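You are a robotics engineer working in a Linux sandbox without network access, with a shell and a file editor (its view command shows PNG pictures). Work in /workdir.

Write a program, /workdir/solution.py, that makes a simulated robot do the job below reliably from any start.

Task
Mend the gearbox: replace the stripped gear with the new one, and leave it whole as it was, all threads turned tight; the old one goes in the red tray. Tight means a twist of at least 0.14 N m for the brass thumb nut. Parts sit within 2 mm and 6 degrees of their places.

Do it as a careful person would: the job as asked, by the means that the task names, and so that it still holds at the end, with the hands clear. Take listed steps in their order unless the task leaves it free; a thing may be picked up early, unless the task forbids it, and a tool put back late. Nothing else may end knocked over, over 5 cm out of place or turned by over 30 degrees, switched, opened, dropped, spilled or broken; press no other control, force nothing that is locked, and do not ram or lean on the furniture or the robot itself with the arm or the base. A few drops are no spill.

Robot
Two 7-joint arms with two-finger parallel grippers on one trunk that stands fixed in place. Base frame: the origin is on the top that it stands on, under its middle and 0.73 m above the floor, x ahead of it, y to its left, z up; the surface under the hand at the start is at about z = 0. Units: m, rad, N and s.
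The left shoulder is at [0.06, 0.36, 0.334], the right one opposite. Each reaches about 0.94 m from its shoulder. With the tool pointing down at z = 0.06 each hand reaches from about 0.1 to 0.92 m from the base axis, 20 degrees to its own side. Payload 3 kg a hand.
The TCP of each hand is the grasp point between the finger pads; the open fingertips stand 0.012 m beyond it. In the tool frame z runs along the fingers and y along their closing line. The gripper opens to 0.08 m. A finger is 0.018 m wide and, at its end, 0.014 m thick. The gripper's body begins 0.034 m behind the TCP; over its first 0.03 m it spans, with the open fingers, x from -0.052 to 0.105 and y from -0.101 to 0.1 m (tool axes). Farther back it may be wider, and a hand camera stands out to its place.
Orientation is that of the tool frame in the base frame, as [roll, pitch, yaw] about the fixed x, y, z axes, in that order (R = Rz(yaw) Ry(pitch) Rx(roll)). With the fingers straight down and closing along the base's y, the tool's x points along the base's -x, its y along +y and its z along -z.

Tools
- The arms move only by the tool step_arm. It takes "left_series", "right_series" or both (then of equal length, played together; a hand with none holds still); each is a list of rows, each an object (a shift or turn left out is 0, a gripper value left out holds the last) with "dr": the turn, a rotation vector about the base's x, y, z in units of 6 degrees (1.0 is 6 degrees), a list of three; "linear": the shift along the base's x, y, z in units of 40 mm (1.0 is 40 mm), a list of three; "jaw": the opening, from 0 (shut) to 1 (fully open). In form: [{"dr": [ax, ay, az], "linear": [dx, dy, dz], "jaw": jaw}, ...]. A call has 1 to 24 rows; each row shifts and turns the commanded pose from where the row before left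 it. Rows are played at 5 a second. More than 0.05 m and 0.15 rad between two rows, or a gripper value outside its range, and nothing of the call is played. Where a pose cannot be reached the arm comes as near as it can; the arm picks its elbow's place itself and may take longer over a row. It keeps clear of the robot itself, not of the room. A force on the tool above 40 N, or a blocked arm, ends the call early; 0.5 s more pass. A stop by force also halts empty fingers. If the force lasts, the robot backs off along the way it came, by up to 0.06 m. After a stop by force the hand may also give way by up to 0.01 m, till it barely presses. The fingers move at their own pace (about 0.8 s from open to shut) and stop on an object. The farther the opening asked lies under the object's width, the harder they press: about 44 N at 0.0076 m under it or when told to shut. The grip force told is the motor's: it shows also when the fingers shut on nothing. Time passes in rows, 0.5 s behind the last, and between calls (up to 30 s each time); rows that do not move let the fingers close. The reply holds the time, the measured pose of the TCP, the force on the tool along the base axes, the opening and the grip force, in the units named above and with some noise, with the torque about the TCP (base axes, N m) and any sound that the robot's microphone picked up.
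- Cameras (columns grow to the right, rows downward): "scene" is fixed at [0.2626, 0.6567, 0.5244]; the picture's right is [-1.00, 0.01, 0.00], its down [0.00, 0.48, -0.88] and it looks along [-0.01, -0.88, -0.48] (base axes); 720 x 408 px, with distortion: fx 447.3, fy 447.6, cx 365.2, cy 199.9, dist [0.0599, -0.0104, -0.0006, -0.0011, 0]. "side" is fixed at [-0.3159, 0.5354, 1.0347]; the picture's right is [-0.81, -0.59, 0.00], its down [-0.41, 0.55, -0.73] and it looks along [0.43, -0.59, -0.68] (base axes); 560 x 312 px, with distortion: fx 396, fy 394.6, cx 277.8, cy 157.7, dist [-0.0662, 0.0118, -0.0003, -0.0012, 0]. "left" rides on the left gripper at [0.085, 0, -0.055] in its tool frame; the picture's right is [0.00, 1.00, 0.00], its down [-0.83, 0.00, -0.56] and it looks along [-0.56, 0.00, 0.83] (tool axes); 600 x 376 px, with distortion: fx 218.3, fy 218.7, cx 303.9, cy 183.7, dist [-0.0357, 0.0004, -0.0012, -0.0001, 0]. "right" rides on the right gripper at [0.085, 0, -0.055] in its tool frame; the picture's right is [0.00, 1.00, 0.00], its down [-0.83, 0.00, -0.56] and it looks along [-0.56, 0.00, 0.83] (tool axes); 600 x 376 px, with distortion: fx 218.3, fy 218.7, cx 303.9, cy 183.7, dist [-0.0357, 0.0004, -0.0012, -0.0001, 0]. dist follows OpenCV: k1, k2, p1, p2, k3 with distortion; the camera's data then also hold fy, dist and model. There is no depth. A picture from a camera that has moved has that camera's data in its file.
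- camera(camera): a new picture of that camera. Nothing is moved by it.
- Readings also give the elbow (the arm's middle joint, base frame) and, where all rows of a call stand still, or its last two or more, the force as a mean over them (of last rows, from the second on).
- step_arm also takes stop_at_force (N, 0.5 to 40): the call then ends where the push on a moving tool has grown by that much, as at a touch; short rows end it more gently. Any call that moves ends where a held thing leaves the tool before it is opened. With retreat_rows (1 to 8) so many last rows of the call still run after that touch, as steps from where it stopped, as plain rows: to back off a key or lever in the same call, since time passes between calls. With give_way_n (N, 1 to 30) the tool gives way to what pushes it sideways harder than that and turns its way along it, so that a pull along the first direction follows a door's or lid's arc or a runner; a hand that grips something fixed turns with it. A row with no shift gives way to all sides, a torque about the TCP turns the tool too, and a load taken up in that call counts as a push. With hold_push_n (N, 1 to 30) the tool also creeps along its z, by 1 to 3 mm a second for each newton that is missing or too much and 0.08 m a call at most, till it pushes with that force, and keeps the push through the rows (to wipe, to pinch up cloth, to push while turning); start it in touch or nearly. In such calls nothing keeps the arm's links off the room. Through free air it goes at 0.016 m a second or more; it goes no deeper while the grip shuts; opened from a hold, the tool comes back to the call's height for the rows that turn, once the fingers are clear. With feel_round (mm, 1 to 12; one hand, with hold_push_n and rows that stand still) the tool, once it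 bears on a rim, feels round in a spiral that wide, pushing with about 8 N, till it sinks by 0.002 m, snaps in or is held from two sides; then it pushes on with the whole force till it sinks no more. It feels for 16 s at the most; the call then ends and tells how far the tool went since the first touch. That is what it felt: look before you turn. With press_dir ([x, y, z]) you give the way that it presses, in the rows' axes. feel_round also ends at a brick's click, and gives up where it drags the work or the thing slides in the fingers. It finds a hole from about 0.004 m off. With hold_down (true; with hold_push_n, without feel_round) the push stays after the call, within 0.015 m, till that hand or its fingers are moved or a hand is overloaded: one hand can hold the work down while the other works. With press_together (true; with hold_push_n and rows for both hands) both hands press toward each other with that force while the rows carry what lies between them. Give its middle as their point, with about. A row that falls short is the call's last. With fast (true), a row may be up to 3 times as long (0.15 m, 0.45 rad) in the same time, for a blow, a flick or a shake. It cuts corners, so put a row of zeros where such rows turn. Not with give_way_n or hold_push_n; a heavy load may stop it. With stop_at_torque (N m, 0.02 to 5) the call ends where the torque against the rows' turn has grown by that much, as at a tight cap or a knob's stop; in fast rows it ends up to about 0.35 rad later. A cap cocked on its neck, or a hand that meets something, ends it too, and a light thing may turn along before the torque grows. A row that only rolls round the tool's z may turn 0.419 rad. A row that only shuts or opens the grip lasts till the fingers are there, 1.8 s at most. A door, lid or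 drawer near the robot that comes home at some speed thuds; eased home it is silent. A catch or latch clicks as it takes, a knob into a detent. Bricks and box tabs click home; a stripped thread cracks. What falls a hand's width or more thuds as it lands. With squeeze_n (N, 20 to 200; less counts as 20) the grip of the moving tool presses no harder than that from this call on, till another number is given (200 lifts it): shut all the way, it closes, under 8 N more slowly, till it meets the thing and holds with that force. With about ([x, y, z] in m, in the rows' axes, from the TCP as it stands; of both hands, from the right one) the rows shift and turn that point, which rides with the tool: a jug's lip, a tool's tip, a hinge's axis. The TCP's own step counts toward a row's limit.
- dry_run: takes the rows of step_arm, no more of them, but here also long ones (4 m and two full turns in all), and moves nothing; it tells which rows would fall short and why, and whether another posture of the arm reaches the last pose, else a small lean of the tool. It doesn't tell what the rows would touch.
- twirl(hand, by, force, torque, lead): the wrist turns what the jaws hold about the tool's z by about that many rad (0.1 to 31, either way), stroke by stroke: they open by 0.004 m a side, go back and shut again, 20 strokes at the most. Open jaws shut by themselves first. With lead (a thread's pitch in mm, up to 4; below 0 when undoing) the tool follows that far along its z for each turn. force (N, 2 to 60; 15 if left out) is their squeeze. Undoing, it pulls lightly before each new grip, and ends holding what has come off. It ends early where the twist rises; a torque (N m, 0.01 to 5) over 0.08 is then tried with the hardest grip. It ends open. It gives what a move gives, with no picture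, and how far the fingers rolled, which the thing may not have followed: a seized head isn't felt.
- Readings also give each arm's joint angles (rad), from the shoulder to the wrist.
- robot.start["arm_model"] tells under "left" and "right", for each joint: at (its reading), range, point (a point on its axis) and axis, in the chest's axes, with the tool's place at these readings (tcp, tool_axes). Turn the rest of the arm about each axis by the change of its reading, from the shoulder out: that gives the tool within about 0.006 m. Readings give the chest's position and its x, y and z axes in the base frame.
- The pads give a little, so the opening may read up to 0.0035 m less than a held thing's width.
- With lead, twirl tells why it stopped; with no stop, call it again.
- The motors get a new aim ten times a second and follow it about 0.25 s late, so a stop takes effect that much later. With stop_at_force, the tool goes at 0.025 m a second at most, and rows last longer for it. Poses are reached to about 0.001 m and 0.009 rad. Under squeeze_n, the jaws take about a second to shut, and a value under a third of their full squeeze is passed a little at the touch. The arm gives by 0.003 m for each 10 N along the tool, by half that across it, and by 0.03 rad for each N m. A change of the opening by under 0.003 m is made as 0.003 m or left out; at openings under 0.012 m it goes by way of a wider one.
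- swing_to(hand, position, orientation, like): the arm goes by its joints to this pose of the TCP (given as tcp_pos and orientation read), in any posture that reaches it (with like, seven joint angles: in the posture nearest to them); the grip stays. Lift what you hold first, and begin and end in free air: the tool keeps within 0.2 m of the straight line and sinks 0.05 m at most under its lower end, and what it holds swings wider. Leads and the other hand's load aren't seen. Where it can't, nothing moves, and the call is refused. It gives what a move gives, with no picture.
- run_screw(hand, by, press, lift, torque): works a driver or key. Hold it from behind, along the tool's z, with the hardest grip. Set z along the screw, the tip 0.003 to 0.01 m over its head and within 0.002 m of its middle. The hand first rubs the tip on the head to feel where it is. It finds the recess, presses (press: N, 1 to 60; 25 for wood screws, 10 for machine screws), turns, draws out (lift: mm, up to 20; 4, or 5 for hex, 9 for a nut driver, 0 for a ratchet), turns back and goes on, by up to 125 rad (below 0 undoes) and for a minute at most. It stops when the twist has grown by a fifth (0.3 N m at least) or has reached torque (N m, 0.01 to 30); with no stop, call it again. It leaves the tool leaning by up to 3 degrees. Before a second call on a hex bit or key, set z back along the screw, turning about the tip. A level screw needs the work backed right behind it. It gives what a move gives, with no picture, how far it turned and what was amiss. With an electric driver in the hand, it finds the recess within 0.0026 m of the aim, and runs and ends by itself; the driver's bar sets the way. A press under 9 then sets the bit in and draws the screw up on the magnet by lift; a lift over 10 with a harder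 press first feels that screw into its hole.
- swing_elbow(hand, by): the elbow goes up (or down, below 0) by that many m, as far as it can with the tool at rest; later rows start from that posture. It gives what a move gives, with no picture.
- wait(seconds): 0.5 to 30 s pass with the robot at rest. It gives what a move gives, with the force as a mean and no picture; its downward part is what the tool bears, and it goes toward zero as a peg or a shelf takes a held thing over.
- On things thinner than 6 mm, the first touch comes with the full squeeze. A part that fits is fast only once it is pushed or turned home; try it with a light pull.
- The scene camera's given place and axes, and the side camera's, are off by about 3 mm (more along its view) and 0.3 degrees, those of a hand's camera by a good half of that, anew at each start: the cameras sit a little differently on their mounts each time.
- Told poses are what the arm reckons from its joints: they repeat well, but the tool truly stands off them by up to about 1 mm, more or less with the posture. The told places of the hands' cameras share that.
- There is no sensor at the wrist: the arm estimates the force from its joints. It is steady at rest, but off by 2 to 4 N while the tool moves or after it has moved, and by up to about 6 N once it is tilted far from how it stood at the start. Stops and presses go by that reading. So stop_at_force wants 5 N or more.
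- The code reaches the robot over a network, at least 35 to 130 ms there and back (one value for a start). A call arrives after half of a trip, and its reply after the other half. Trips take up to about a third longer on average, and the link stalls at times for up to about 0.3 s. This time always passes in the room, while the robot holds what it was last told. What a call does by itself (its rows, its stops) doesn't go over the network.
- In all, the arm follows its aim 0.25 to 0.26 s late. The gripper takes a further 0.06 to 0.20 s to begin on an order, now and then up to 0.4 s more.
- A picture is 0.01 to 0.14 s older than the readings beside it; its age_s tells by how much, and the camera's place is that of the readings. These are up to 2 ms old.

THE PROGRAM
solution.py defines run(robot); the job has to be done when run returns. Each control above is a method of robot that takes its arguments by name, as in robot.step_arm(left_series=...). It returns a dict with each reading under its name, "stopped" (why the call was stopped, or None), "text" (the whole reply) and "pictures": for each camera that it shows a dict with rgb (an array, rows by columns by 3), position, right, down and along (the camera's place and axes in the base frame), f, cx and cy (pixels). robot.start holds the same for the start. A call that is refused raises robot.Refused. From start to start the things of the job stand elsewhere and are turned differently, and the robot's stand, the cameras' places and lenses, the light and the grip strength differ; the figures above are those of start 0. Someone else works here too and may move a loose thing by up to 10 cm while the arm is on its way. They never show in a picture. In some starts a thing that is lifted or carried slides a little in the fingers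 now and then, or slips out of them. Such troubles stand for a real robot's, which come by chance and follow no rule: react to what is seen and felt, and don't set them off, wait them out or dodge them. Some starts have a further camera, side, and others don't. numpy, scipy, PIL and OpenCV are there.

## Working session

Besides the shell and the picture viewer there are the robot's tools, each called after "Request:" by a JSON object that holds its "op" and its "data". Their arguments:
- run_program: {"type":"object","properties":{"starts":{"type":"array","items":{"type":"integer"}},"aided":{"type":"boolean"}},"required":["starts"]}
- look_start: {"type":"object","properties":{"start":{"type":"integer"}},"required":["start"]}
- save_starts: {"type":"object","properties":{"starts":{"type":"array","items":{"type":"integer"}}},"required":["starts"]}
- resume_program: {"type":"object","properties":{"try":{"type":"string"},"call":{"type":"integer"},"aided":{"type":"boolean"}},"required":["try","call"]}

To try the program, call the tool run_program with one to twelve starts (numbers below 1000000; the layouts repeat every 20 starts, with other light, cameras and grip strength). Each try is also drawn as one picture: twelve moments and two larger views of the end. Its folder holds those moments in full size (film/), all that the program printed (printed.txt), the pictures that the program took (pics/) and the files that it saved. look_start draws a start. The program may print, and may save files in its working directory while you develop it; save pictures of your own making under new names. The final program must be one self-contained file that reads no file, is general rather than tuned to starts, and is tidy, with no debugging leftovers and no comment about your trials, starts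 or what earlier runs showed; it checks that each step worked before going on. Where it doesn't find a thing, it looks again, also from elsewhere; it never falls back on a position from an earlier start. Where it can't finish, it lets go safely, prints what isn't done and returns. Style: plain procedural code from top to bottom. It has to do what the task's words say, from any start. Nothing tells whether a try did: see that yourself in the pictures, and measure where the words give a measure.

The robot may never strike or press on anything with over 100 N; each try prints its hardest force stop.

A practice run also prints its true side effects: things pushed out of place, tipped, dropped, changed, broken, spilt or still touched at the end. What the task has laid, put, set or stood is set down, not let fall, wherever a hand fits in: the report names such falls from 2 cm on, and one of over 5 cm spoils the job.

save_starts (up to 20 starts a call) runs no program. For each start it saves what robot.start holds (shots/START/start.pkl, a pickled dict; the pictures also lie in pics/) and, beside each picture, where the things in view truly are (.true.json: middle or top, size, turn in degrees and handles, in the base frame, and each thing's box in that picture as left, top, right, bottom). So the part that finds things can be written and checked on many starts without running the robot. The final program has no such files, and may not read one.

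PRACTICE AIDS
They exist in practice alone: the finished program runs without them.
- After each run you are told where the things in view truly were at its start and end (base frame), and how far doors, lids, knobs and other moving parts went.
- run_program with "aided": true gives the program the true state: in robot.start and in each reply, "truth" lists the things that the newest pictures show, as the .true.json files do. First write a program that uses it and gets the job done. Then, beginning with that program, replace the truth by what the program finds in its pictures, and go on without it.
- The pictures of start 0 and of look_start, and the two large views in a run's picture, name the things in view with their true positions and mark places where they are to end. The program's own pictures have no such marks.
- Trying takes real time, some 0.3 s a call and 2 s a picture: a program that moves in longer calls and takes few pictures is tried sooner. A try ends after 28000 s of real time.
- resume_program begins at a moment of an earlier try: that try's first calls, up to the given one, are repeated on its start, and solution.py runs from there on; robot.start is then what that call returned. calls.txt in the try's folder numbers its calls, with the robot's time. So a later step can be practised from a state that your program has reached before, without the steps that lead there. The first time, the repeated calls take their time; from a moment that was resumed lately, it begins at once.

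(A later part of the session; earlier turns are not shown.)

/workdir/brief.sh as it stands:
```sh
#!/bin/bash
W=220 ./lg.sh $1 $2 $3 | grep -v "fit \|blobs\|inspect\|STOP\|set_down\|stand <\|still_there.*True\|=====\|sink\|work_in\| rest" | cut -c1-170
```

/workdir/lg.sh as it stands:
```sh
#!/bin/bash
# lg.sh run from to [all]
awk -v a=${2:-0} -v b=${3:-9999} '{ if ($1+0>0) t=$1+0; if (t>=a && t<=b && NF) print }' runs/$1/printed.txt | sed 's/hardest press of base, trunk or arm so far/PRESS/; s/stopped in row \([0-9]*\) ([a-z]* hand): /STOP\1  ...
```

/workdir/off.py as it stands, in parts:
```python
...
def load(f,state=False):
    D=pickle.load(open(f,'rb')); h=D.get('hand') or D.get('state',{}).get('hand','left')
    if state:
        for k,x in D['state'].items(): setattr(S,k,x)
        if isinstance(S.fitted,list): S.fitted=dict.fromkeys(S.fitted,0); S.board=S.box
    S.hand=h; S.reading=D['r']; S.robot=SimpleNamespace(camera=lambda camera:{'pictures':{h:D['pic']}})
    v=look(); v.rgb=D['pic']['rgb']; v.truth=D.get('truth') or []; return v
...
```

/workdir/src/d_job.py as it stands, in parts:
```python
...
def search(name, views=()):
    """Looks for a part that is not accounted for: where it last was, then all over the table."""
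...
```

```bash
cd /workdir && cat > /tmp/ts.py <<'E'
import sys,re,glob
for d in sorted(glob.glob('/workdir/runs/%s_*'%sys.argv[1])):
    out=[];t=0;last=None
    for l in open(d+'/printed.txt'):
        m=re.match(r'\s*(\d+\.\d)',l)
        if m: t=float(m.group(1))
        if 'TOSSED' in l: out.append('\n %d TOSS %s'%(t,' '.join(l.split()[2:]).split('[')[0])); 
        elif 'RECOVERED' in l: out.append('OK %d'%t)
        elif 'Setback' in l or 'GAVE' in l:
            s=l.strip().replace('Setback: ','')
            out.append('[%d %s]'%(t,s) if s!=last else '"'); last=s
        elif 'choose_grasp' in l:
            m=re.search(r'<([-\d.]+) ([-\d.]+) ([-\d.]+) y([-\d.]+) t([\d.]+)',l); out.append('g(%d,%d l%.2f)'%(float(m.group(1)),float(m.group(2)),float(m.group(5))))
        elif 'choose_spot' in l:
            m=re.search(r'<([-\d.]+) ([-\d.]+) ([-\d.]+) y([-\d.]+) t([\d.]+)',l); out.append('s(l%.2f)'%(float(m.group(5))))
        elif 'passed its limit' in l: out.append('(%d STOP)'%t)
        elif re.search(r' look \d+ ',l) and 'held' not in l and out and out[-1].startswith('g('):
            m=re.findall(r'(nut|knob|gear)\[(\d+), (-?\d+), (\d+)\] y\S+ t(\d+)',l); m=[a for a in m if int(a[3])<45]
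            if m: out.append('%s@%s'%(m[0][0],m[0][4]))
    print(d.split('/')[-1],' '.join(out))
E
python3 /tmp/ts.py 031
```

```text
031_start1 s(l0.00) s(l0.00) g(292,-322 l0.00) nut@0 
 209 TOSS first nut lean 0.75  g(275,-227 l0.45) nut@180 s(l0.80) g(238,-324 l0.00) nut@90 s(l0.10) g(271,-308 l0.45) nut@90 s(l0.60) g(290,-319 l0.00) nut@0 OK 388 s(l0.00) g(338,-172 l0.00) knob@0 
 427 TOSS knob lean 0.0  g(317,-303 l0.30) knob@83 s(l0.30) g(318,-171 l0.00) knob@81 s(l0.00) g(235,-355 l0.30) knob@81 s(l0.30) g(218,-312 l0.30) knob@81 s(l0.25) g(237,-354 l0.30) knob@82 [616 the knob could not be taken squarely.] s(l0.30) g(219,-311 l0.30) knob@82 s(l0.25) g(237,-352 l0.30) knob@82 s(l0.30) g(219,-311 l0.30) knob@82 s(l0.30) g(219,-312 l0.30) knob@81 s(l0.30) g(219,-312 l0.55) knob@82 " s(l0.55) g(182,-155 l0.30) knob@82 s(l0.25) g(237,-354 l0.30) knob@81 s(l0.30) g(218,-311 l0.30) knob@82 [880 the hand did not get where it was sent.] g(218,-311 l0.55) knob@82 s(l0.50) g(183,-156 l0.45) knob@82 s(l0.45) g(264,-145 l0.45) knob@82 s(l0.45) g(265,-145 l0.45) knob@81 s(l0.40) g(182,-157 l0.45) knob@82 [1010 the knob is not between the jaws.] [1010 GAVE UP ('knob#0',)] g(154,-224 l0.30) gear@0 s(l0.29) g(233,-307 l0.00) gear@0 
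 1074 TOSS new gear lean 0.75  [1154 the new gear was not found.] " " " [1313 GAVE UP ('new gear#0',)] g(293,-322 l0.00) nut@0 
 1348 TOSS first nut lean 0.75  g(241,-198 l0.30) nut@90 s(l0.35) g(277,-306 l0.45) nut@90 s(l0.60) g(290,-305 l0.00) nut@0 OK 1444 s(l0.00) g(183,-160 l0.45) knob@82 s(l0.40) g(269,-317 l0.45) knob@81 s(l0.80) g(340,-233 l0.00) knob@0 
 1561 TOSS knob lean 0.0  g(226,-212 l0.00) knob@0 OK 1588 s(l0.00) [1652 the new gear was not found.] " " " [1805 GAVE UP ('new gear#1',)]
031_start14 s(l0.00) s(l0.00) g(322,-137 l0.00) nut@0 
 195 TOSS first nut lean 0.0  g(326,-209 l0.00) nut@0 OK 225 s(l0.00) g(248,-122 l0.00) knob@0 
 273 TOSS knob lean 0.75  g(294,-167 l0.75) knob@81 s(l0.50) g(277,-271 l0.00) knob@0 OK 342 s(l0.00) g(193,-183 l0.00) gear@0 
 383 TOSS new gear lean 0.0  g(263,-257 l0.00) gear@0 OK 419 s(l0.00) g(323,-138 l0.00) nut@0 
 458 TOSS first nut lean 0.0  g(213,-178 l0.00) gear@0 OK 486 s(l0.00) g(248,-122 l0.00) knob@0 
 537 TOSS knob lean 0.5  g(256,-206 l0.45) knob@81 s(l0.70) g(263,-257 l0.00) knob@0 OK 604 s(l0.01) g(188,-152 l0.00) gear@0 
 648 TOSS new gear lean 0.75  g(285,-175 l0.00) gear@0 OK 681 s(l0.00)
031_start2 s(l0.00) s(l0.00) g(291,-388 l0.00) nut@0 
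 207 TOSS first nut lean 0.75  g(275,-286 l0.00) nut@90 [239 the first nut slipped out of the fingers.] g(275,-290 l0.00) nut@90 s(l0.10) g(282,-376 l0.45) nut@90 s(l0.60) g(334,-388 l0.55) nut@0 s(l0.56) g(292,-389 l0.00) nut@0 OK 367 " [392 the hand cannot get at the first nut.] " [548 GAVE UP ('first nut#0',)] g(337,-223 l0.00) knob@0 
 573 TOSS knob lean 0.75  g(333,-345 l0.45) knob@180 s(l0.80) g(237,-392 l0.30) knob@81 s(l0.30) g(258,-366 l0.00) knob@82 s(l0.05) g(282,-369 l0.45) knob@82 s(l0.70) g(262,-358 l0.00) knob@0 [804 the knob could not be taken squarely.] OK 806 s(l0.00) g(225,-211 l0.30) gear@0 s(l0.30) g(293,-373 l0.00) gear@0 [880 the hand did not get where it was sent.] OK 894 s(l0.00) [980 the hand cannot get at the first nut.] [1073 the first nut was not found.] [1158 the hand cannot get at the first nut.] " [1232 GAVE UP ('first nut#1',)] g(337,-209 l0.00) knob@0 [1248 the hand did not get where it was sent.] OK 1261 s(l0.00) g(292,-374 l0.00) gear@0 " OK 1304 s(l0.00)
031_start6 s(l0.00) s(l0.00) g(336,-148 l0.00) nut@0 
 210 TOSS first nut lean 0.0  g(280,-169 l0.00) gear@0 OK 244 s(l0.00) g(291,-103 l0.00) knob@0 
 282 TOSS knob lean 0.5  g(278,-257 l0.45) knob@81 s(l0.60) g(290,-105 l0.00) knob@0 OK 354 s(l0.00) g(296,-207 l0.00) gear@0 
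 388 TOSS new gear lean 0.0  g(239,-219 l0.00) gear@0 OK 420 s(l0.00) g(336,-148 l0.00) nut@0 
 461 TOSS first nut lean 0.5  g(215,-107 l0.75) nut@180 s(l0.45) g(258,-243 l0.30) nut@90 s(l0.80) g(232,-267 l0.00) nut@0 OK 579 s(l0.00) g(291,-103 l0.00) knob@0 
 629 TOSS knob lean 0.75  g(211,-243 l0.00) knob@81 s(l0.00) g(303,-111 l0.30) knob@82 s(l0.35) g(295,-116 l0.30) knob@82 s(l0.25) g(295,-115 l0.30) knob@82 s(l0.85) g(306,-133 l0.00) knob@0 [801 the knob could not be taken squarely.] OK 804 s(l0.00) g(291,-190 l0.00) gear@0 
 842 TOSS new gear lean 0.75  g(189,-195 l0.00) gear@106 s(l0.40) g(278,-166 l0.30) gear@106 s(l0.05) g(301,-166 l0.30) gear@90 s(l0.70) g(289,-178 l0.00) gear@0 [1020 the new gear is not between the jaws.] g(287,-178 l0.00) gear@0 OK 1055 s(l0.01)
```

```bash
cd /workdir && grep -o -E "^ *[0-9.]+ .*lid\[[^]]*\] y[-0-9.]+" runs/031_start1/printed.txt | awk '{print $1, $(NF-3),$(NF-2),$(NF-1),$NF}' | uniq -f1 | head -20; grep -E "PRESS|hardest press" runs/031_start1/printed.txt | sed 's/  */ /g' | cut -c1-220 | head; ./lg.sh 031_start1 865 885 all | cut -c1-230 | grep -v " fit "
```

```text
 866.4 .. swing False [0.6, 0.864, 0.962, 1.581, -0.766, 1.112, -2.018] -> [0.6, 0.864, 0.962, 1.581, -0.766, 1.112, -2.018]
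 872.6 .. swing True [-0.089, -0.188, 1.056, 2.564, 0.271, 0.681, -0.979] -> [0.984, -0.094, -0.038, 2.566, -0.003, 0.667, -0.784]
 872.6 .. in_reach <216.2 -309.6 26.0 y2.502 t0.300v> -> False 
 872.6 .. in_reach <217.3 -310.4 24.5 y2.502 t0.000v> -> False 
 872.6 .. in_reach <217.3 -310.4 24.5 y-0.639 t0.000v> -> False 
 872.6 .. in_reach <215.2 -308.9 27.0 y2.502 t0.550v> -> False 
 872.6 .. in_reach <218.5 -311.3 26.0 y2.502 t0.300v> -> True 
 872.6 . choose_grasp knob -> <218.5 -311.3 26.0 y2.502 t0.300v> 
 880.6 . look 107 <217.6 -311.2 87.0 y2.504 t0.302v> w 38.1 knob[221, -313, 18] y-108.0 t82
 880.6 . still_there knob #107 -> True 
Setback: the hand did not get where it was sent.
 883.5 pick knob left
```

```bash
cd /workdir && ./brief.sh 031_start1 427 700 | grep -v "held_sq" | cut -c1-160 | awk '/in_reach/{n++; if(n>3) next} !/in_reach/{if(n>3) print "   ... " n " in_reach"; n=0} {print}' | head -90
```

```text
 427.3 TOSSED knob lean 0.0 [ 0.317 -0.333 0.02 ]
 427.3 search knob
 433.0 .. look 45 <317.3 -333.1 85.4 y-1.201 t0.010v> w 80.1 nut[293, -322, 16] y93.0 t0 knob[314, -307, 18] y-161.0 t83
 438.2 .. look 46 <317.1 -332.8 85.1 y0.400 t0.004v> w 80.1 nut[293, -322, 16] y93.0 t0 knob[314, -307, 18] y-161.0 t83
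 438.2 .. recognise knob [316.0, -304.0, 24.0] -> (<303.1 -313.9 17.2 y0.629 t1.475> 1.548)
 438.2 pick knob left
 440.7 .. in_reach <317.2 -303.6 25.5 y0.629 t0.300v> -> False 
 440.7 . choose_grasp knob -> <317.2 -303.6 25.5 y-2.512 t0.300v> 
 451.3 . look 47 <317.2 -303.2 85.2 y-2.507 t0.304v> w 37.8 knob[314, -307, 18] y-161.0 t83
 455.3 . look 48 <316.9 -304.2 25.1 y-2.516 t0.304v> w 37.8 nut[293, -322, 16] y93.0 t0 knob[314, -307, 18] y-161.0 t83
 457.8 look 49 <317.1 -303.6 45.6 y-2.516 t0.304v> w 19.2 held knob <303.2 -313.6 37.7 y0.617 t1.475> nut[293, -322, 16] y93.0 t0 knob[313, -306, 39] y-160.0 t8
 457.8 .. in_reach <208.9 -292.3 26.4 y-1.012 t0.300v> -> False 
 457.8 .. in_reach <228.4 -320.4 26.4 y-1.279 t0.300v> -> False 
 457.8 .. in_reach <219.8 -310.7 26.4 y-0.719 t0.300v> -> False 
 457.8 . choose_spot -> <320.5 -168.7 26.4 y-0.208 t0.300v> cpu 1.0
 466.9 . look 50 <320.6 -168.1 96.6 y-0.202 t0.302v> w 19.2 held knob <338.2 -172.0 88.6 y2.931 t1.510> knob[325, -169, 90] y-28.0 t83
 475.0 .. look 51 <320.2 -168.1 60.3 y-0.202 t0.302v> w 38.5 knob[325, -172, 18] y-78.0 t81
 475.0 pick knob left
 475.0 . choose_grasp knob -> <318.5 -171.1 24.3 y-0.148 t0.000v> 
 480.5 . look 52 <318.4 -171.0 84.4 y-0.150 t0.004v> w 38.5 knob[325, -172, 18] y-78.0 t81
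 485.1 . look 53 <318.5 -170.8 23.8 y-0.150 t0.004v> w 38.5 knob[325, -172, 18] y-78.0 t81
 487.4 look 54 <318.1 -170.5 44.3 y-0.150 t0.004v> w 18.9 held knob <336.6 -173.3 39.1 y-3.118 t1.535> knob[325, -171, 39] y-82.0 t82
 487.4 .. in_reach <223.7 -308.2 23.5 y-0.997 t0.000v> -> False 
 487.4 .. in_reach <228.2 -321.1 23.5 y-1.279 t0.000v> -> False 
 487.4 .. in_reach <220.1 -311.3 23.5 y-0.719 t0.000v> -> False 
   ... 8 in_reach
 487.4 . choose_spot -> <235.1 -356.4 23.5 y-0.714 t0.000v> cpu 1.1
 496.6 . look 55 <234.7 -356.6 94.6 y-0.716 t0.003v> w 19.2 held knob <247.9 -368.0 89.3 y2.601 t1.502> knob[240, -361, 89] y-114.0 t82
 504.7 .. look 56 <234.8 -355.9 58.3 y-0.716 t0.003v> w 38.1 knob[240, -361, 18] y-113.0 t81
 504.7 pick knob left
 507.5 .. swing False [0.585, 1.33, 1.398, 1.269, -1.292, 1.484, 1.105] -> [0.585, 1.33, 1.398, 1.269, -1.292, 1.484, 1.105]
 514.2 .. swing True [-0.642, 1.374, 1.724, 2.447, -1.325, 1.513, 0.077] -> [0.937, -0.094, 0.009, 2.566, 0.002, 0.668, -0.789]
 514.2 .. in_reach <233.0 -353.4 29.9 y-0.755 t0.450v> -> False 
 514.2 .. in_reach <232.6 -353.1 27.2 y2.387 t0.550v> -> False 
 514.2 .. in_reach <233.5 -353.9 26.2 y2.387 t0.300v> -> False 
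   ... 5 in_reach
 514.2 . choose_grasp knob -> <235.6 -355.9 26.2 y2.387 t0.300v> 
 522.2 . look 57 <235.2 -356.2 85.8 y2.386 t0.300v> w 38.1 knob[240, -361, 18] y-113.0 t81
 525.9 . look 58 <237.3 -358.3 26.3 y2.386 t0.300v> w 38.1 nut[293, -322, 16] y93.0 t0 knob[240, -361, 18] y-113.0 t81
 528.2 look 59 <237.2 -358.1 45.5 y2.386 t0.300v> w 19.2 held knob <249.9 -370.1 37.4 y2.553 t1.489> nut[293, -322, 16] y93.0 t0 knob[240, -361, 37] y-114.0 t82
 528.2 .. in_reach <221.3 -307.7 26.5 y2.231 t0.300v> -> False 
 528.2 .. in_reach <226.0 -320.0 26.5 y1.948 t0.300v> -> False 
 528.2 .. in_reach <196.4 -274.8 26.5 y1.921 t0.300v> -> False 
   ... 4 in_reach
 528.2 . choose_spot -> <217.6 -311.6 26.5 y2.509 t0.300v> cpu 1.0
 534.8 . look 60 <217.6 -311.9 96.8 y2.506 t0.302v> w 19.2 held knob <233.2 -323.2 88.1 y2.678 t1.483> knob[221, -314, 89] y-107.0 t82
 542.9 .. look 61 <218.0 -311.5 61.0 y2.506 t0.302v> w 38.1 knob[221, -314, 18] y-107.0 t81
 542.9 pick knob left
 546.3 .. swing False [0.571, 0.911, 1.023, 1.569, -0.833, 1.147, -1.991] -> [0.571, 0.911, 1.023, 1.569, -0.833, 1.147, -1.991]
 552.7 .. swing True [-0.213, -0.236, 1.185, 2.555, 0.339, 0.705, -1.025] -> [0.848, -0.094, 0.098, 2.566, 0.023, 0.667, -0.803]
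 552.7 .. in_reach <216.4 -310.5 26.2 y2.507 t0.300v> -> False 
 552.7 .. in_reach <217.6 -311.4 24.7 y2.507 t0.000v> -> False 
 552.7 .. in_reach <215.5 -309.8 27.2 y2.507 t0.550v> -> False 
   ... 4 in_reach
 552.7 . choose_grasp knob -> <218.8 -312.3 26.2 y2.507 t0.300v> 
 560.6 . look 62 <217.5 -312.9 87.4 y2.509 t0.302v> w 38.1 knob[221, -314, 18] y-107.0 t81
 564.3 . look 63 <218.6 -312.3 26.5 y2.500 t0.302v> w 38.1 knob[221, -314, 18] y-107.0 t81
 566.7 look 64 <219.4 -312.2 46.2 y2.500 t0.302v> w 19.2 held knob <233.2 -322.5 38.0 y2.668 t1.482> knob[222, -314, 38] y-109.0 t82
 571.1 .. swing False [0.613, 0.857, 0.949, 1.571, -0.749, 1.115, -2.042] -> [0.613, 0.857, 0.949, 1.571, -0.749, 1.115, -2.042]
 577.3 .. swing True [-0.003, -0.161, 0.965, 2.559, 0.215, 0.684, -0.942] -> [0.976, -0.096, -0.031, 2.567, 0.0, 0.668, -0.785]
 577.3 .. in_reach <221.6 -308.2 26.2 y2.231 t0.250v> -> False 
 577.3 .. in_reach <226.2 -320.6 26.2 y1.948 t0.250v> -> False 
 577.3 .. in_reach <196.6 -275.4 26.2 y1.921 t0.250v> -> False 
   ... 6 in_reach
 577.3 . choose_spot -> <236.6 -353.3 26.2 y2.236 t0.250v> cpu 1.1
 585.5 . look 65 <236.5 -353.4 95.8 y2.233 t0.248v> w 19.2 held knob <248.2 -368.0 88.3 y2.397 t1.529> knob[239, -357, 88] y-131.0 t85
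 593.7 .. look 66 <237.0 -353.4 61.6 y2.233 t0.248v> w 38.5 knob[239, -357, 18] y-124.0 t82
 593.7 pick knob left
 597.2 .. swing False [0.611, 1.173, 1.21, 1.297, -1.08, 1.361, -2.269] -> [0.611, 1.173, 1.21, 1.297, -1.08, 1.361, -2.269]
 605.0 .. swing True [-0.801, 0.541, 1.714, 2.519, -0.737, 0.852, -0.257] -> [0.867, -0.096, 0.079, 2.566, 0.005, 0.668, -0.794]
 605.0 .. in_reach <235.0 -351.6 29.9 y-0.925 t0.450v> -> False 
 605.0 .. in_reach <235.4 -352.1 26.1 y2.217 t0.300v> -> False 
 605.0 .. in_reach <236.3 -353.3 24.7 y2.217 t0.000v> -> False 
   ... 4 in_reach
 605.0 . choose_grasp knob -> <237.2 -354.5 26.1 y2.217 t0.300v> 
 613.0 . look 67 <236.7 -355.3 87.4 y2.219 t0.298v> w 38.5 knob[239, -357, 18] y-124.0 t82
 616.8 . look 68 <236.6 -355.0 26.4 y2.236 t0.300v> w 38.5 nut[293, -322, 16] y93.0 t0 knob[239, -357, 18] y-124.0 t82
Setback: the knob could not be taken squarely.
 619.2 look 69 <236.1 -355.1 46.8 y2.236 t0.300v> w 19.2 held knob <247.0 -369.0 39.3 y2.401 t1.527> nut[293, -322, 16] y93.0 t0 knob[238, -357, 39] y-127.0 t82
 619.2 .. in_reach <221.4 -308.1 26.3 y2.231 t0.300v> -> False 
 619.2 .. in_reach <226.0 -320.4 26.3 y1.948 t0.300v> -> False 
 619.2 .. in_reach <196.4 -275.2 26.3 y1.921 t0.300v> -> False 
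   ... 4 in_reach
 619.2 . choose_spot -> <217.8 -311.9 26.3 y2.509 t0.300v> cpu 1.1
 625.8 . look 70 <217.7 -312.4 96.9 y2.505 t0.302v> w 19.2 held knob <233.0 -323.3 88.9 y2.672 t1.506> knob[220, -314, 89] y-112.0 t82
 634.1 .. look 71 <217.9 -312.0 61.9 y2.512 t0.302v> w 38.1 knob[221, -314, 18] y-108.0 t82
 634.1 pick knob left
 637.4 .. swing False [0.6, 0.871, 0.969, 1.576, -0.78, 1.117, -2.012] -> [0.6, 0.871, 0.969, 1.576, -0.78, 1.117, -2.012]
 643.6 .. swing True [-0.112, -0.185, 1.077, 2.555, 0.258, 0.695, -0.962] -> [0.974, -0.093, -0.028, 2.566, -0.003, 0.665, -0.782]
 643.6 .. in_reach <216.7 -310.0 26.1 y2.501 t0.300v> -> False 
```

```bash
cd /workdir && python3 - <<'E'
import pickle,glob
last=None
for f in sorted(glob.glob('runs/031_start1/v*.pkl')):
    D=pickle.load(open(f,'rb'))
    for t in D['truth']:
        if t['name']=='gearbox lid':
            k=(t['centre'],t['yaw'])
            if k!=last: print(f[-8:],D['r']['time_s'],k)
            last=k
E
./brief.sh 031_start1 883 1012 | grep -v "held_sq" | cut -c1-160 | awk '/in_reach/{n++; if(n>1) next} !/in_reach/{if(n>1) print "   ... " n " in_reach"; n=0} {print}' | head -70
```

```text
v001.pkl 5.8 ([0.263, -0.064, 0.076], -90.0)
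v013.pkl 185.2 ([0.263, -0.064, 0.077], -90.0)
v108.pkl 897.6 ([0.278, -0.047, 0.077], -83.0)
 883.5 pick knob left
 885.4 .. swing False [0.932, 0.986, 0.515, 1.325, -0.271, 1.169, -2.368] -> [0.932, 0.986, 0.515, 1.325, -0.271, 1.169, -2.368]
 891.0 .. swing True [0.346, 0.241, 0.637, 2.649, 0.707, 0.093, -1.463] -> [0.932, -0.094, 0.012, 2.564, 0.002, 0.674, -0.785]
 891.0 .. in_reach <215.7 -308.6 26.1 y2.484 t0.300v> -> False 
   ... 6 in_reach
 891.0 . choose_grasp knob -> <218.9 -311.1 27.0 y-0.657 t0.550v> 
 897.6 . look 108 <219.7 -310.6 86.9 y-0.654 t0.551v> w 38.1 knob[221, -313, 18] y-108.0 t82
 901.5 . look 109 <217.7 -310.0 26.8 y-0.647 t0.551v> w 38.1 knob[221, -313, 18] y-108.0 t82
 904.0 look 110 <217.9 -310.4 47.3 y-0.647 t0.550v> w 19.2 held knob <230.9 -320.2 38.3 y2.328 t1.483> knob[221, -313, 39] y-111.0 t82
 904.0 . choose_spot -> <183.7 -156.5 26.7 y-1.287 t0.500v> cpu 1.1
 912.0 . look 111 <184.4 -156.9 96.4 y-1.285 t0.497v> w 19.2 held knob <188.9 -173.3 88.2 y1.687 t1.515> knob[185, -162, 88] y-154.0 t85
 920.9 .. look 112 <183.7 -156.0 61.2 y-1.284 t0.497v> w 38.1 knob[185, -161, 18] y-147.0 t82
 920.9 pick knob left
 926.0 .. swing True [0.485, 0.262, 0.852, 2.269, -0.304, 0.724, 0.265] -> [1.293, 0.175, 0.042, 2.276, -0.01, 0.696, 0.054]
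 926.0 . choose_grasp knob -> <183.5 -156.6 30.1 y1.831 t0.450v> 
 935.5 . look 113 <183.9 -156.9 91.3 y1.833 t0.452v> w 38.1 knob[185, -161, 18] y-147.0 t82
 939.5 . look 114 <183.7 -158.6 30.2 y1.807 t0.454v> w 38.1 gear[152, -224, 16] y31.0 t0 knob[185, -161, 18] y-147.0 t82
 942.0 look 115 <184.1 -158.5 50.6 y1.807 t0.454v> w 18.9 held knob <188.0 -174.9 38.9 y1.640 t1.508> knob[185, -161, 38] y-147.0 t82
 942.0 .. in_reach <221.4 -307.8 30.7 y2.231 t0.450v> -> False 
   ... 4 in_reach
 942.0 . choose_spot -> <264.1 -144.8 30.7 y2.381 t0.450v> cpu 1.1
 948.8 . look 116 <263.9 -145.1 101.3 y2.380 t0.449v> w 18.9 held knob <277.9 -158.1 88.6 y2.213 t1.491> nut[236, -81, 76] y-83.0 t0 knob[266, -147, 89] y-114.0
 956.8 .. look 117 <264.1 -144.3 64.4 y2.378 t0.448v> w 37.8 nut[236, -81, 76] y-83.0 t0 knob[266, -147, 18] y-114.0 t82
 956.8 pick knob left
 956.8 . choose_grasp knob -> <264.0 -145.0 30.4 y2.380 t0.450v> 
 958.0 . look 118 <264.8 -144.2 90.4 y2.378 t0.448v> w 37.8 nut[236, -81, 76] y-83.0 t0 knob[266, -147, 18] y-114.0 t82
 961.9 . look 119 <264.8 -145.4 30.4 y2.387 t0.450v> w 37.8 knob[266, -147, 18] y-114.0 t82
 964.4 look 120 <264.1 -145.1 49.7 y2.385 t0.452v> w 18.9 held knob <276.3 -156.6 37.4 y2.208 t1.467> nut[236, -81, 76] y-83.0 t0 knob[266, -147, 37] y-115.0 t8
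 964.4 .. in_reach <222.1 -308.3 30.7 y2.231 t0.450v> -> False 
   ... 4 in_reach
 964.4 . choose_spot -> <265.0 -145.1 30.7 y2.381 t0.450v> cpu 1.2
 967.0 . look 121 <265.3 -144.4 100.8 y2.387 t0.450v> w 18.9 held knob <278.5 -156.9 87.9 y2.211 t1.478> nut[236, -81, 76] y-83.0 t0 knob[267, -146, 88] y-115.0
 975.0 .. look 122 <265.1 -144.7 64.9 y2.387 t0.450v> w 37.8 nut[236, -81, 76] y-83.0 t0 knob[267, -147, 18] y-114.0 t81
 975.0 pick knob left
 975.0 . choose_grasp knob -> <265.2 -145.3 29.9 y2.375 t0.450v> 
 976.2 . look 123 <263.7 -145.4 90.2 y2.377 t0.450v> w 37.8 nut[236, -81, 76] y-83.0 t0 knob[267, -147, 18] y-114.0 t81
 980.1 . look 124 <265.3 -145.1 29.4 y2.370 t0.452v> w 37.8 knob[267, -147, 18] y-114.0 t81
 982.4 look 125 <266.0 -144.3 49.7 y2.370 t0.450v> w 19.2 held knob <277.8 -155.8 37.8 y2.203 t1.469> nut[236, -81, 76] y-83.0 t0 knob[268, -146, 38] y-116.0 t8
 982.4 . choose_spot -> <181.5 -156.0 29.6 y1.941 t0.400v> cpu 1.1
 988.8 . look 126 <181.7 -156.2 98.9 y1.940 t0.402v> w 19.2 held knob <188.3 -173.0 87.5 y1.776 t1.499> knob[183, -159, 88] y-147.0 t84
 997.0 .. look 127 <181.5 -155.6 64.8 y1.940 t0.400v> w 38.1 knob[183, -159, 18] y-141.0 t82
 997.0 pick knob left
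1001.7 .. swing True [0.693, 0.209, 0.642, 2.285, -0.194, 0.695, -2.869] -> [1.346, 0.168, -0.005, 2.286, 0.009, 0.686, -3.011]
1001.7 . choose_grasp knob -> <182.5 -157.2 29.9 y1.920 t0.450v> 
1006.9 . look 128 <182.3 -156.8 89.8 y1.921 t0.445v> w 38.1 knob[183, -159, 18] y-141.0 t82
1010.8 . look 129 <182.3 -157.4 29.9 y1.921 t0.445v> w 38.1 gear[152, -224, 16] y31.0 t0 knob[183, -159, 18] y-141.0 t82
Setback: the knob is not between the jaws.
GAVE UP ('knob#0',)
```

```bash
cd /workdir && wc -l src/*.py && cat mk.sh && cat src/a_shapes.py
```

```text
  202 src/a_shapes.py
  356 src/b_sight.py
  267 src/c_motion.py
  735 src/d_job.py
   33 src/y_toss.py
   86 src/z_debug.py
 1679 total
#!/bin/bash
cd /workdir; cat src/a_shapes.py src/b_sight.py src/c_motion.py src/d_job.py > solution.py
for f in "$@"; do cat src/$f.py >> solution.py; done
python3 -c "import runpy; runpy.run_path('solution.py')" && wc -l solution.py
"""Mends the gearbox: knob, nuts and lid come off, the gears are swapped, and all goes back on.

Things are found by colour and then measured by fitting their outlines to the edges in the pictures
of the hand cameras. Places are 4x4 frames in metres; the sizes of shapes are given in millimetres.
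"""
from types import SimpleNamespace

import cv2
import numpy as np
from scipy.ndimage import distance_transform_edt, uniform_filter1d
from scipy.spatial.transform import Rotation

MM = 0.001
UP = np.array([0.0, 0.0, 1.0])
DOWN = np.diag([-1.0, 1.0, -1.0])

# What the program knows as it goes along; filled in by run().
S = SimpleNamespace()


class Setback(Exception):
    """A step did not work out."""


# ---------------------------------------------------------------- frames

def turn(vector):
    return Rotation.from_rotvec(vector).as_matrix()


def frame(at=(0, 0, 0), rotation=np.eye(3)):
    T = np.eye(4)
    T[:3, :3], T[:3, 3] = rotation, at
    return T


def apply(T, points):
    return np.asarray(points) @ T[:3, :3].T + T[:3, 3]


def raised(T, height):
    return frame(height * UP) @ T


def nudged(T, step, axes=np.eye(3)):
    """T shifted by step[:3] and turned about its own origin by step[3:], along the given axes."""
    return frame(T[:3, 3] + axes @ step[:3], turn(axes @ step[3:]) @ T[:3, :3])


def unit(v):
    return v / np.maximum(np.linalg.norm(v, axis=-1, keepdims=True), 1e-12)


def wrap(angle):
    return (angle + np.pi) % (2 * np.pi) - np.pi


def heading(rotation):
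    """The part of a rotation that is about the vertical."""
    _, _, z, w = Rotation.from_matrix(rotation).as_quat()
    return wrap(2 * np.arctan2(z, w))


def tilt_of(T):
    return np.arccos(np.clip(T[2, 2], -1, 1))


def tool_at(at, yaw, lean=0.0):
    """A tool pose with the fingers down; a lean above 0 lifts the camera's side."""
    return frame(at, turn(yaw * UP) @ turn([0, lean, 0]) @ DOWN)


# ---------------------------------------------------------------- shapes

def ring(radius, sides=32, at=(0, 0)):
    angles = np.arange(sides) * 2 * np.pi / sides
    return np.column_stack([np.cos(angles), np.sin(angles)]) * radius + at


def oblong(x0, x1, y0, y1, radius=0):
    if not radius:
        return np.array([[x1, y1], [x0, y1], [x0, y0], [x1, y0]], float)
    centres = oblong(x0 + radius, x1 - radius, y0 + radius, y1 - radius)
    return np.array([centre + radius * np.array([np.cos(a), np.sin(a)])
                     for k, centre in enumerate(centres)
                     for a in (k + np.linspace(0, 1, 5)) * np.pi / 2])


def lug(centre, degrees, length):
    angles = np.linspace(-np.pi / 2, np.pi / 2, 11)
    points = np.vstack([8 * np.column_stack([np.cos(angles), np.sin(angles)]),
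                        [[-length, 8], [-length, -8]]])
    return points @ turn(np.radians(degrees) * UP)[:2, :2].T + centre


def solid(low, z0, z1, high=None, rims=("sharp", "sharp"), sides=True):
    """A convex prism with points along its edges.

    A "sharp" rim shows wherever it faces the camera, a "round" one only as a silhouette, and None
    not at all. An edge point holds its place, its direction, the normals of its two faces, a place
    just outside the solid, and whether it is sharp.
    """
    A = np.column_stack([low, np.full(len(low), z0)]) * MM
    B = np.column_stack([low if high is None else high, np.full(len(low), z1)]) * MM
    A2, B2 = np.roll(A, -1, 0), np.roll(B, -1, 0)
    normals = unit(np.cross(A2 - A, B - A))
    edges = []
    for k, normal in enumerate(normals):
        for a, b, other, style, inward in ((A[k], A2[k], -UP, rims[0], UP),
                                           (B[k], B2[k], UP, rims[1], -UP),
                                           (A[k], B[k], normals[k - 1], sides and "sharp", 0 * UP)):
            count = max(1, round(np.linalg.norm(b - a) / 0.002)) if style else 0
            for share in np.arange(count) + 0.5:
                p = a + share / count * (b - a)
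                edges.append([*p, *unit(b - a), *normal, *other,
                              *(p + 0.0003 * normal + 0.0002 * inward),
                              style == "sharp" and normal @ other < 0.8])
    return SimpleNamespace(normals=np.vstack([normals, UP, -UP]), corners=np.vstack([A, B]),
                           offsets=np.r_[(normals * A).sum(1), z1 * MM, -z0 * MM],
                           edges=np.array(edges).reshape(-1, 16))


def bulk(low, z0, z1, high=None):
    """A solid that only hides things and stands in the way."""
    return solid(low, z0, z1, high, rims=(None, None), sides=False)


def hole(radius, z, at=(0, 0), facing=1):
    """The rim of a hole in a level face."""
    A = np.column_stack([ring(radius, 12, at), np.full(12, z)]) * MM
    B = np.roll(A, -1, 0)
    middle, face = (A + B) / 2, np.tile(facing * UP, (12, 1))
    edges = np.column_stack([middle, unit(B - A), face, face, middle + 0.0002 * face, np.ones(12)])
    return SimpleNamespace(normals=UP[None], corners=A, offsets=np.array([-1.0]), edges=edges)


def fingers(opening):
    half = opening / MM / 2
    shape = []
    for side in (1, -1):
        tip, low, high = (oblong(-x, x, *sorted((side * (half + a), side * (half + b))))
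                          for x, a, b in ((10, -0.5, 16), (12, 8, 42), (10.5, 1, 18)))
        shape += [bulk(tip, -9, 13), bulk(low, -40, -5, high)]
    return shape


# The gearbox's frame lies under its spindle, level with the table, with y toward the motor.
BOARD = 0.009
PLANK = bulk(oblong(-86, 106, -336, 326), 0, 9)
STUDS = ((56, 12), (-36, -40))
CASE = oblong(-20, 36, -36, 26, 5)
LUGS = [lug(STUDS[0], 0, 22), lug(STUDS[1], 201.8, 21.5)]
STAND = ([solid(oblong(-55, 70, -60, 140), 9, 15.7), solid(CASE, 43, 66)]
         + [solid(outline, 58.3, 66) for outline in LUGS]
         + [solid(ring(2.6, 12), 86, 99.4, rims=(None, "round"))]
         + [solid(ring(3, 12, at), 69, 78, rims=(None, "round")) for at in STUDS]
         + [bulk(oblong(-14, 46, 38, 56), 20, 88), bulk(oblong(-30, 62, 56, 140), 20, 100),
            bulk(oblong(4, 28, 60, 140), 100, 112), bulk(oblong(-40, 72, 140, 150), 9, 112),
            bulk(oblong(10, 22, 150, 190), 50, 65)])
LID = ([solid(outline, 0, 3) for outline in [CASE] + LUGS]
       + [solid(ring(12), 3, 21, rims=(None, "sharp")), hole(2.95, 21)]
       + [hole(3.4, 3, at) for at in STUDS])
NUT = [solid(ring(10.7), 4, 14), solid(ring(7, 24), 0, 3.9, rims=("sharp", None)),
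       hole(3, 14), hole(3, 0, facing=-1)]
KNOB = [solid(ring(7.5), 0, 19, rims=("sharp", None)),
        solid(ring(10.5), 20, 24, rims=("round", "round"))]
GEAR = [solid(ring(13.9), 0, 11), solid(ring(6.95, 24), 11, 32, rims=(None, "sharp")),
        hole(2.65, 32), hole(2.65, 0, facing=-1)]

# Colours: the logarithms of red over green and of blue over green, and the spread of each.
GREEN = ((-0.38, -0.90), (0.15, 0.40))
BRASS = ((0.24, -1.05), (0.15, 0.32))
BEIGE = ((-0.02, -0.13), (0.07, 0.16))
WHITE = ((-0.04, 0.06), (0.09, 0.13))
BROWN = ((0.57, -0.33), (0.14, 0.16))
BLUE = ((-0.34, 0.38), (0.20, 0.22))
RED = ((1.00, -0.02), (0.35, 0.40))


def part(shape, colour, seat, middle, size, grip, waist, entry, steady, lying):
    """A part's looks and handling, from millimetres and radians.

    seat: its place on the gearbox; middle, size: the centre and radius of its bulk; grip: the height
    of the TCP over its base in a square grip; waist: the height at which to take it at a slant;
    entry: how far above its seat it meets its pin; steady: the tilt from which it rights itself;
    lying: the tilts at which it comes to rest on its side.
    """
    return SimpleNamespace(shape=shape, colour=colour, seat=frame(np.array(seat) * MM),
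                           middle=np.array(middle) * MM, size=size * MM, grip=grip * MM,
                           waist=waist * MM, entry=entry * MM, steady=steady, lying=lying,
                           corners=np.vstack([s.corners for s in shape]))


PARTS = {
    "knob": part(KNOB, GREEN, (0, 0, 91), (0, 0, 14), 11, 18, 19, 10.5, 0.3, [1.45]),
    "first nut": part(NUT, BRASS, (*STUDS[0], 69), (0, 0, 8), 10, 14.5, 13, 9.5, 0.55, [0.82, 1.57]),
    "second nut": part(NUT, BRASS, (*STUDS[1], 69), (0, 0, 8), 10, 14.5, 13, 9.5, 0.55, [0.82, 1.57]),
    "lid": part(LID, BEIGE, (0, 0, 66), (7, -4, 5), 30, 20, 15, 16, 0.6, []),
    "old gear": part(GEAR, BROWN, (0, 0, 51), (0, 0, 11), 14, 31, 24, 50, 0.6, [1.57, 1.89]),
    "new gear": part(GEAR, WHITE, (0, 0, 51), (0, 0, 11), 14, 31, 24, 50, 0.6, [1.57, 1.89]),
}
```

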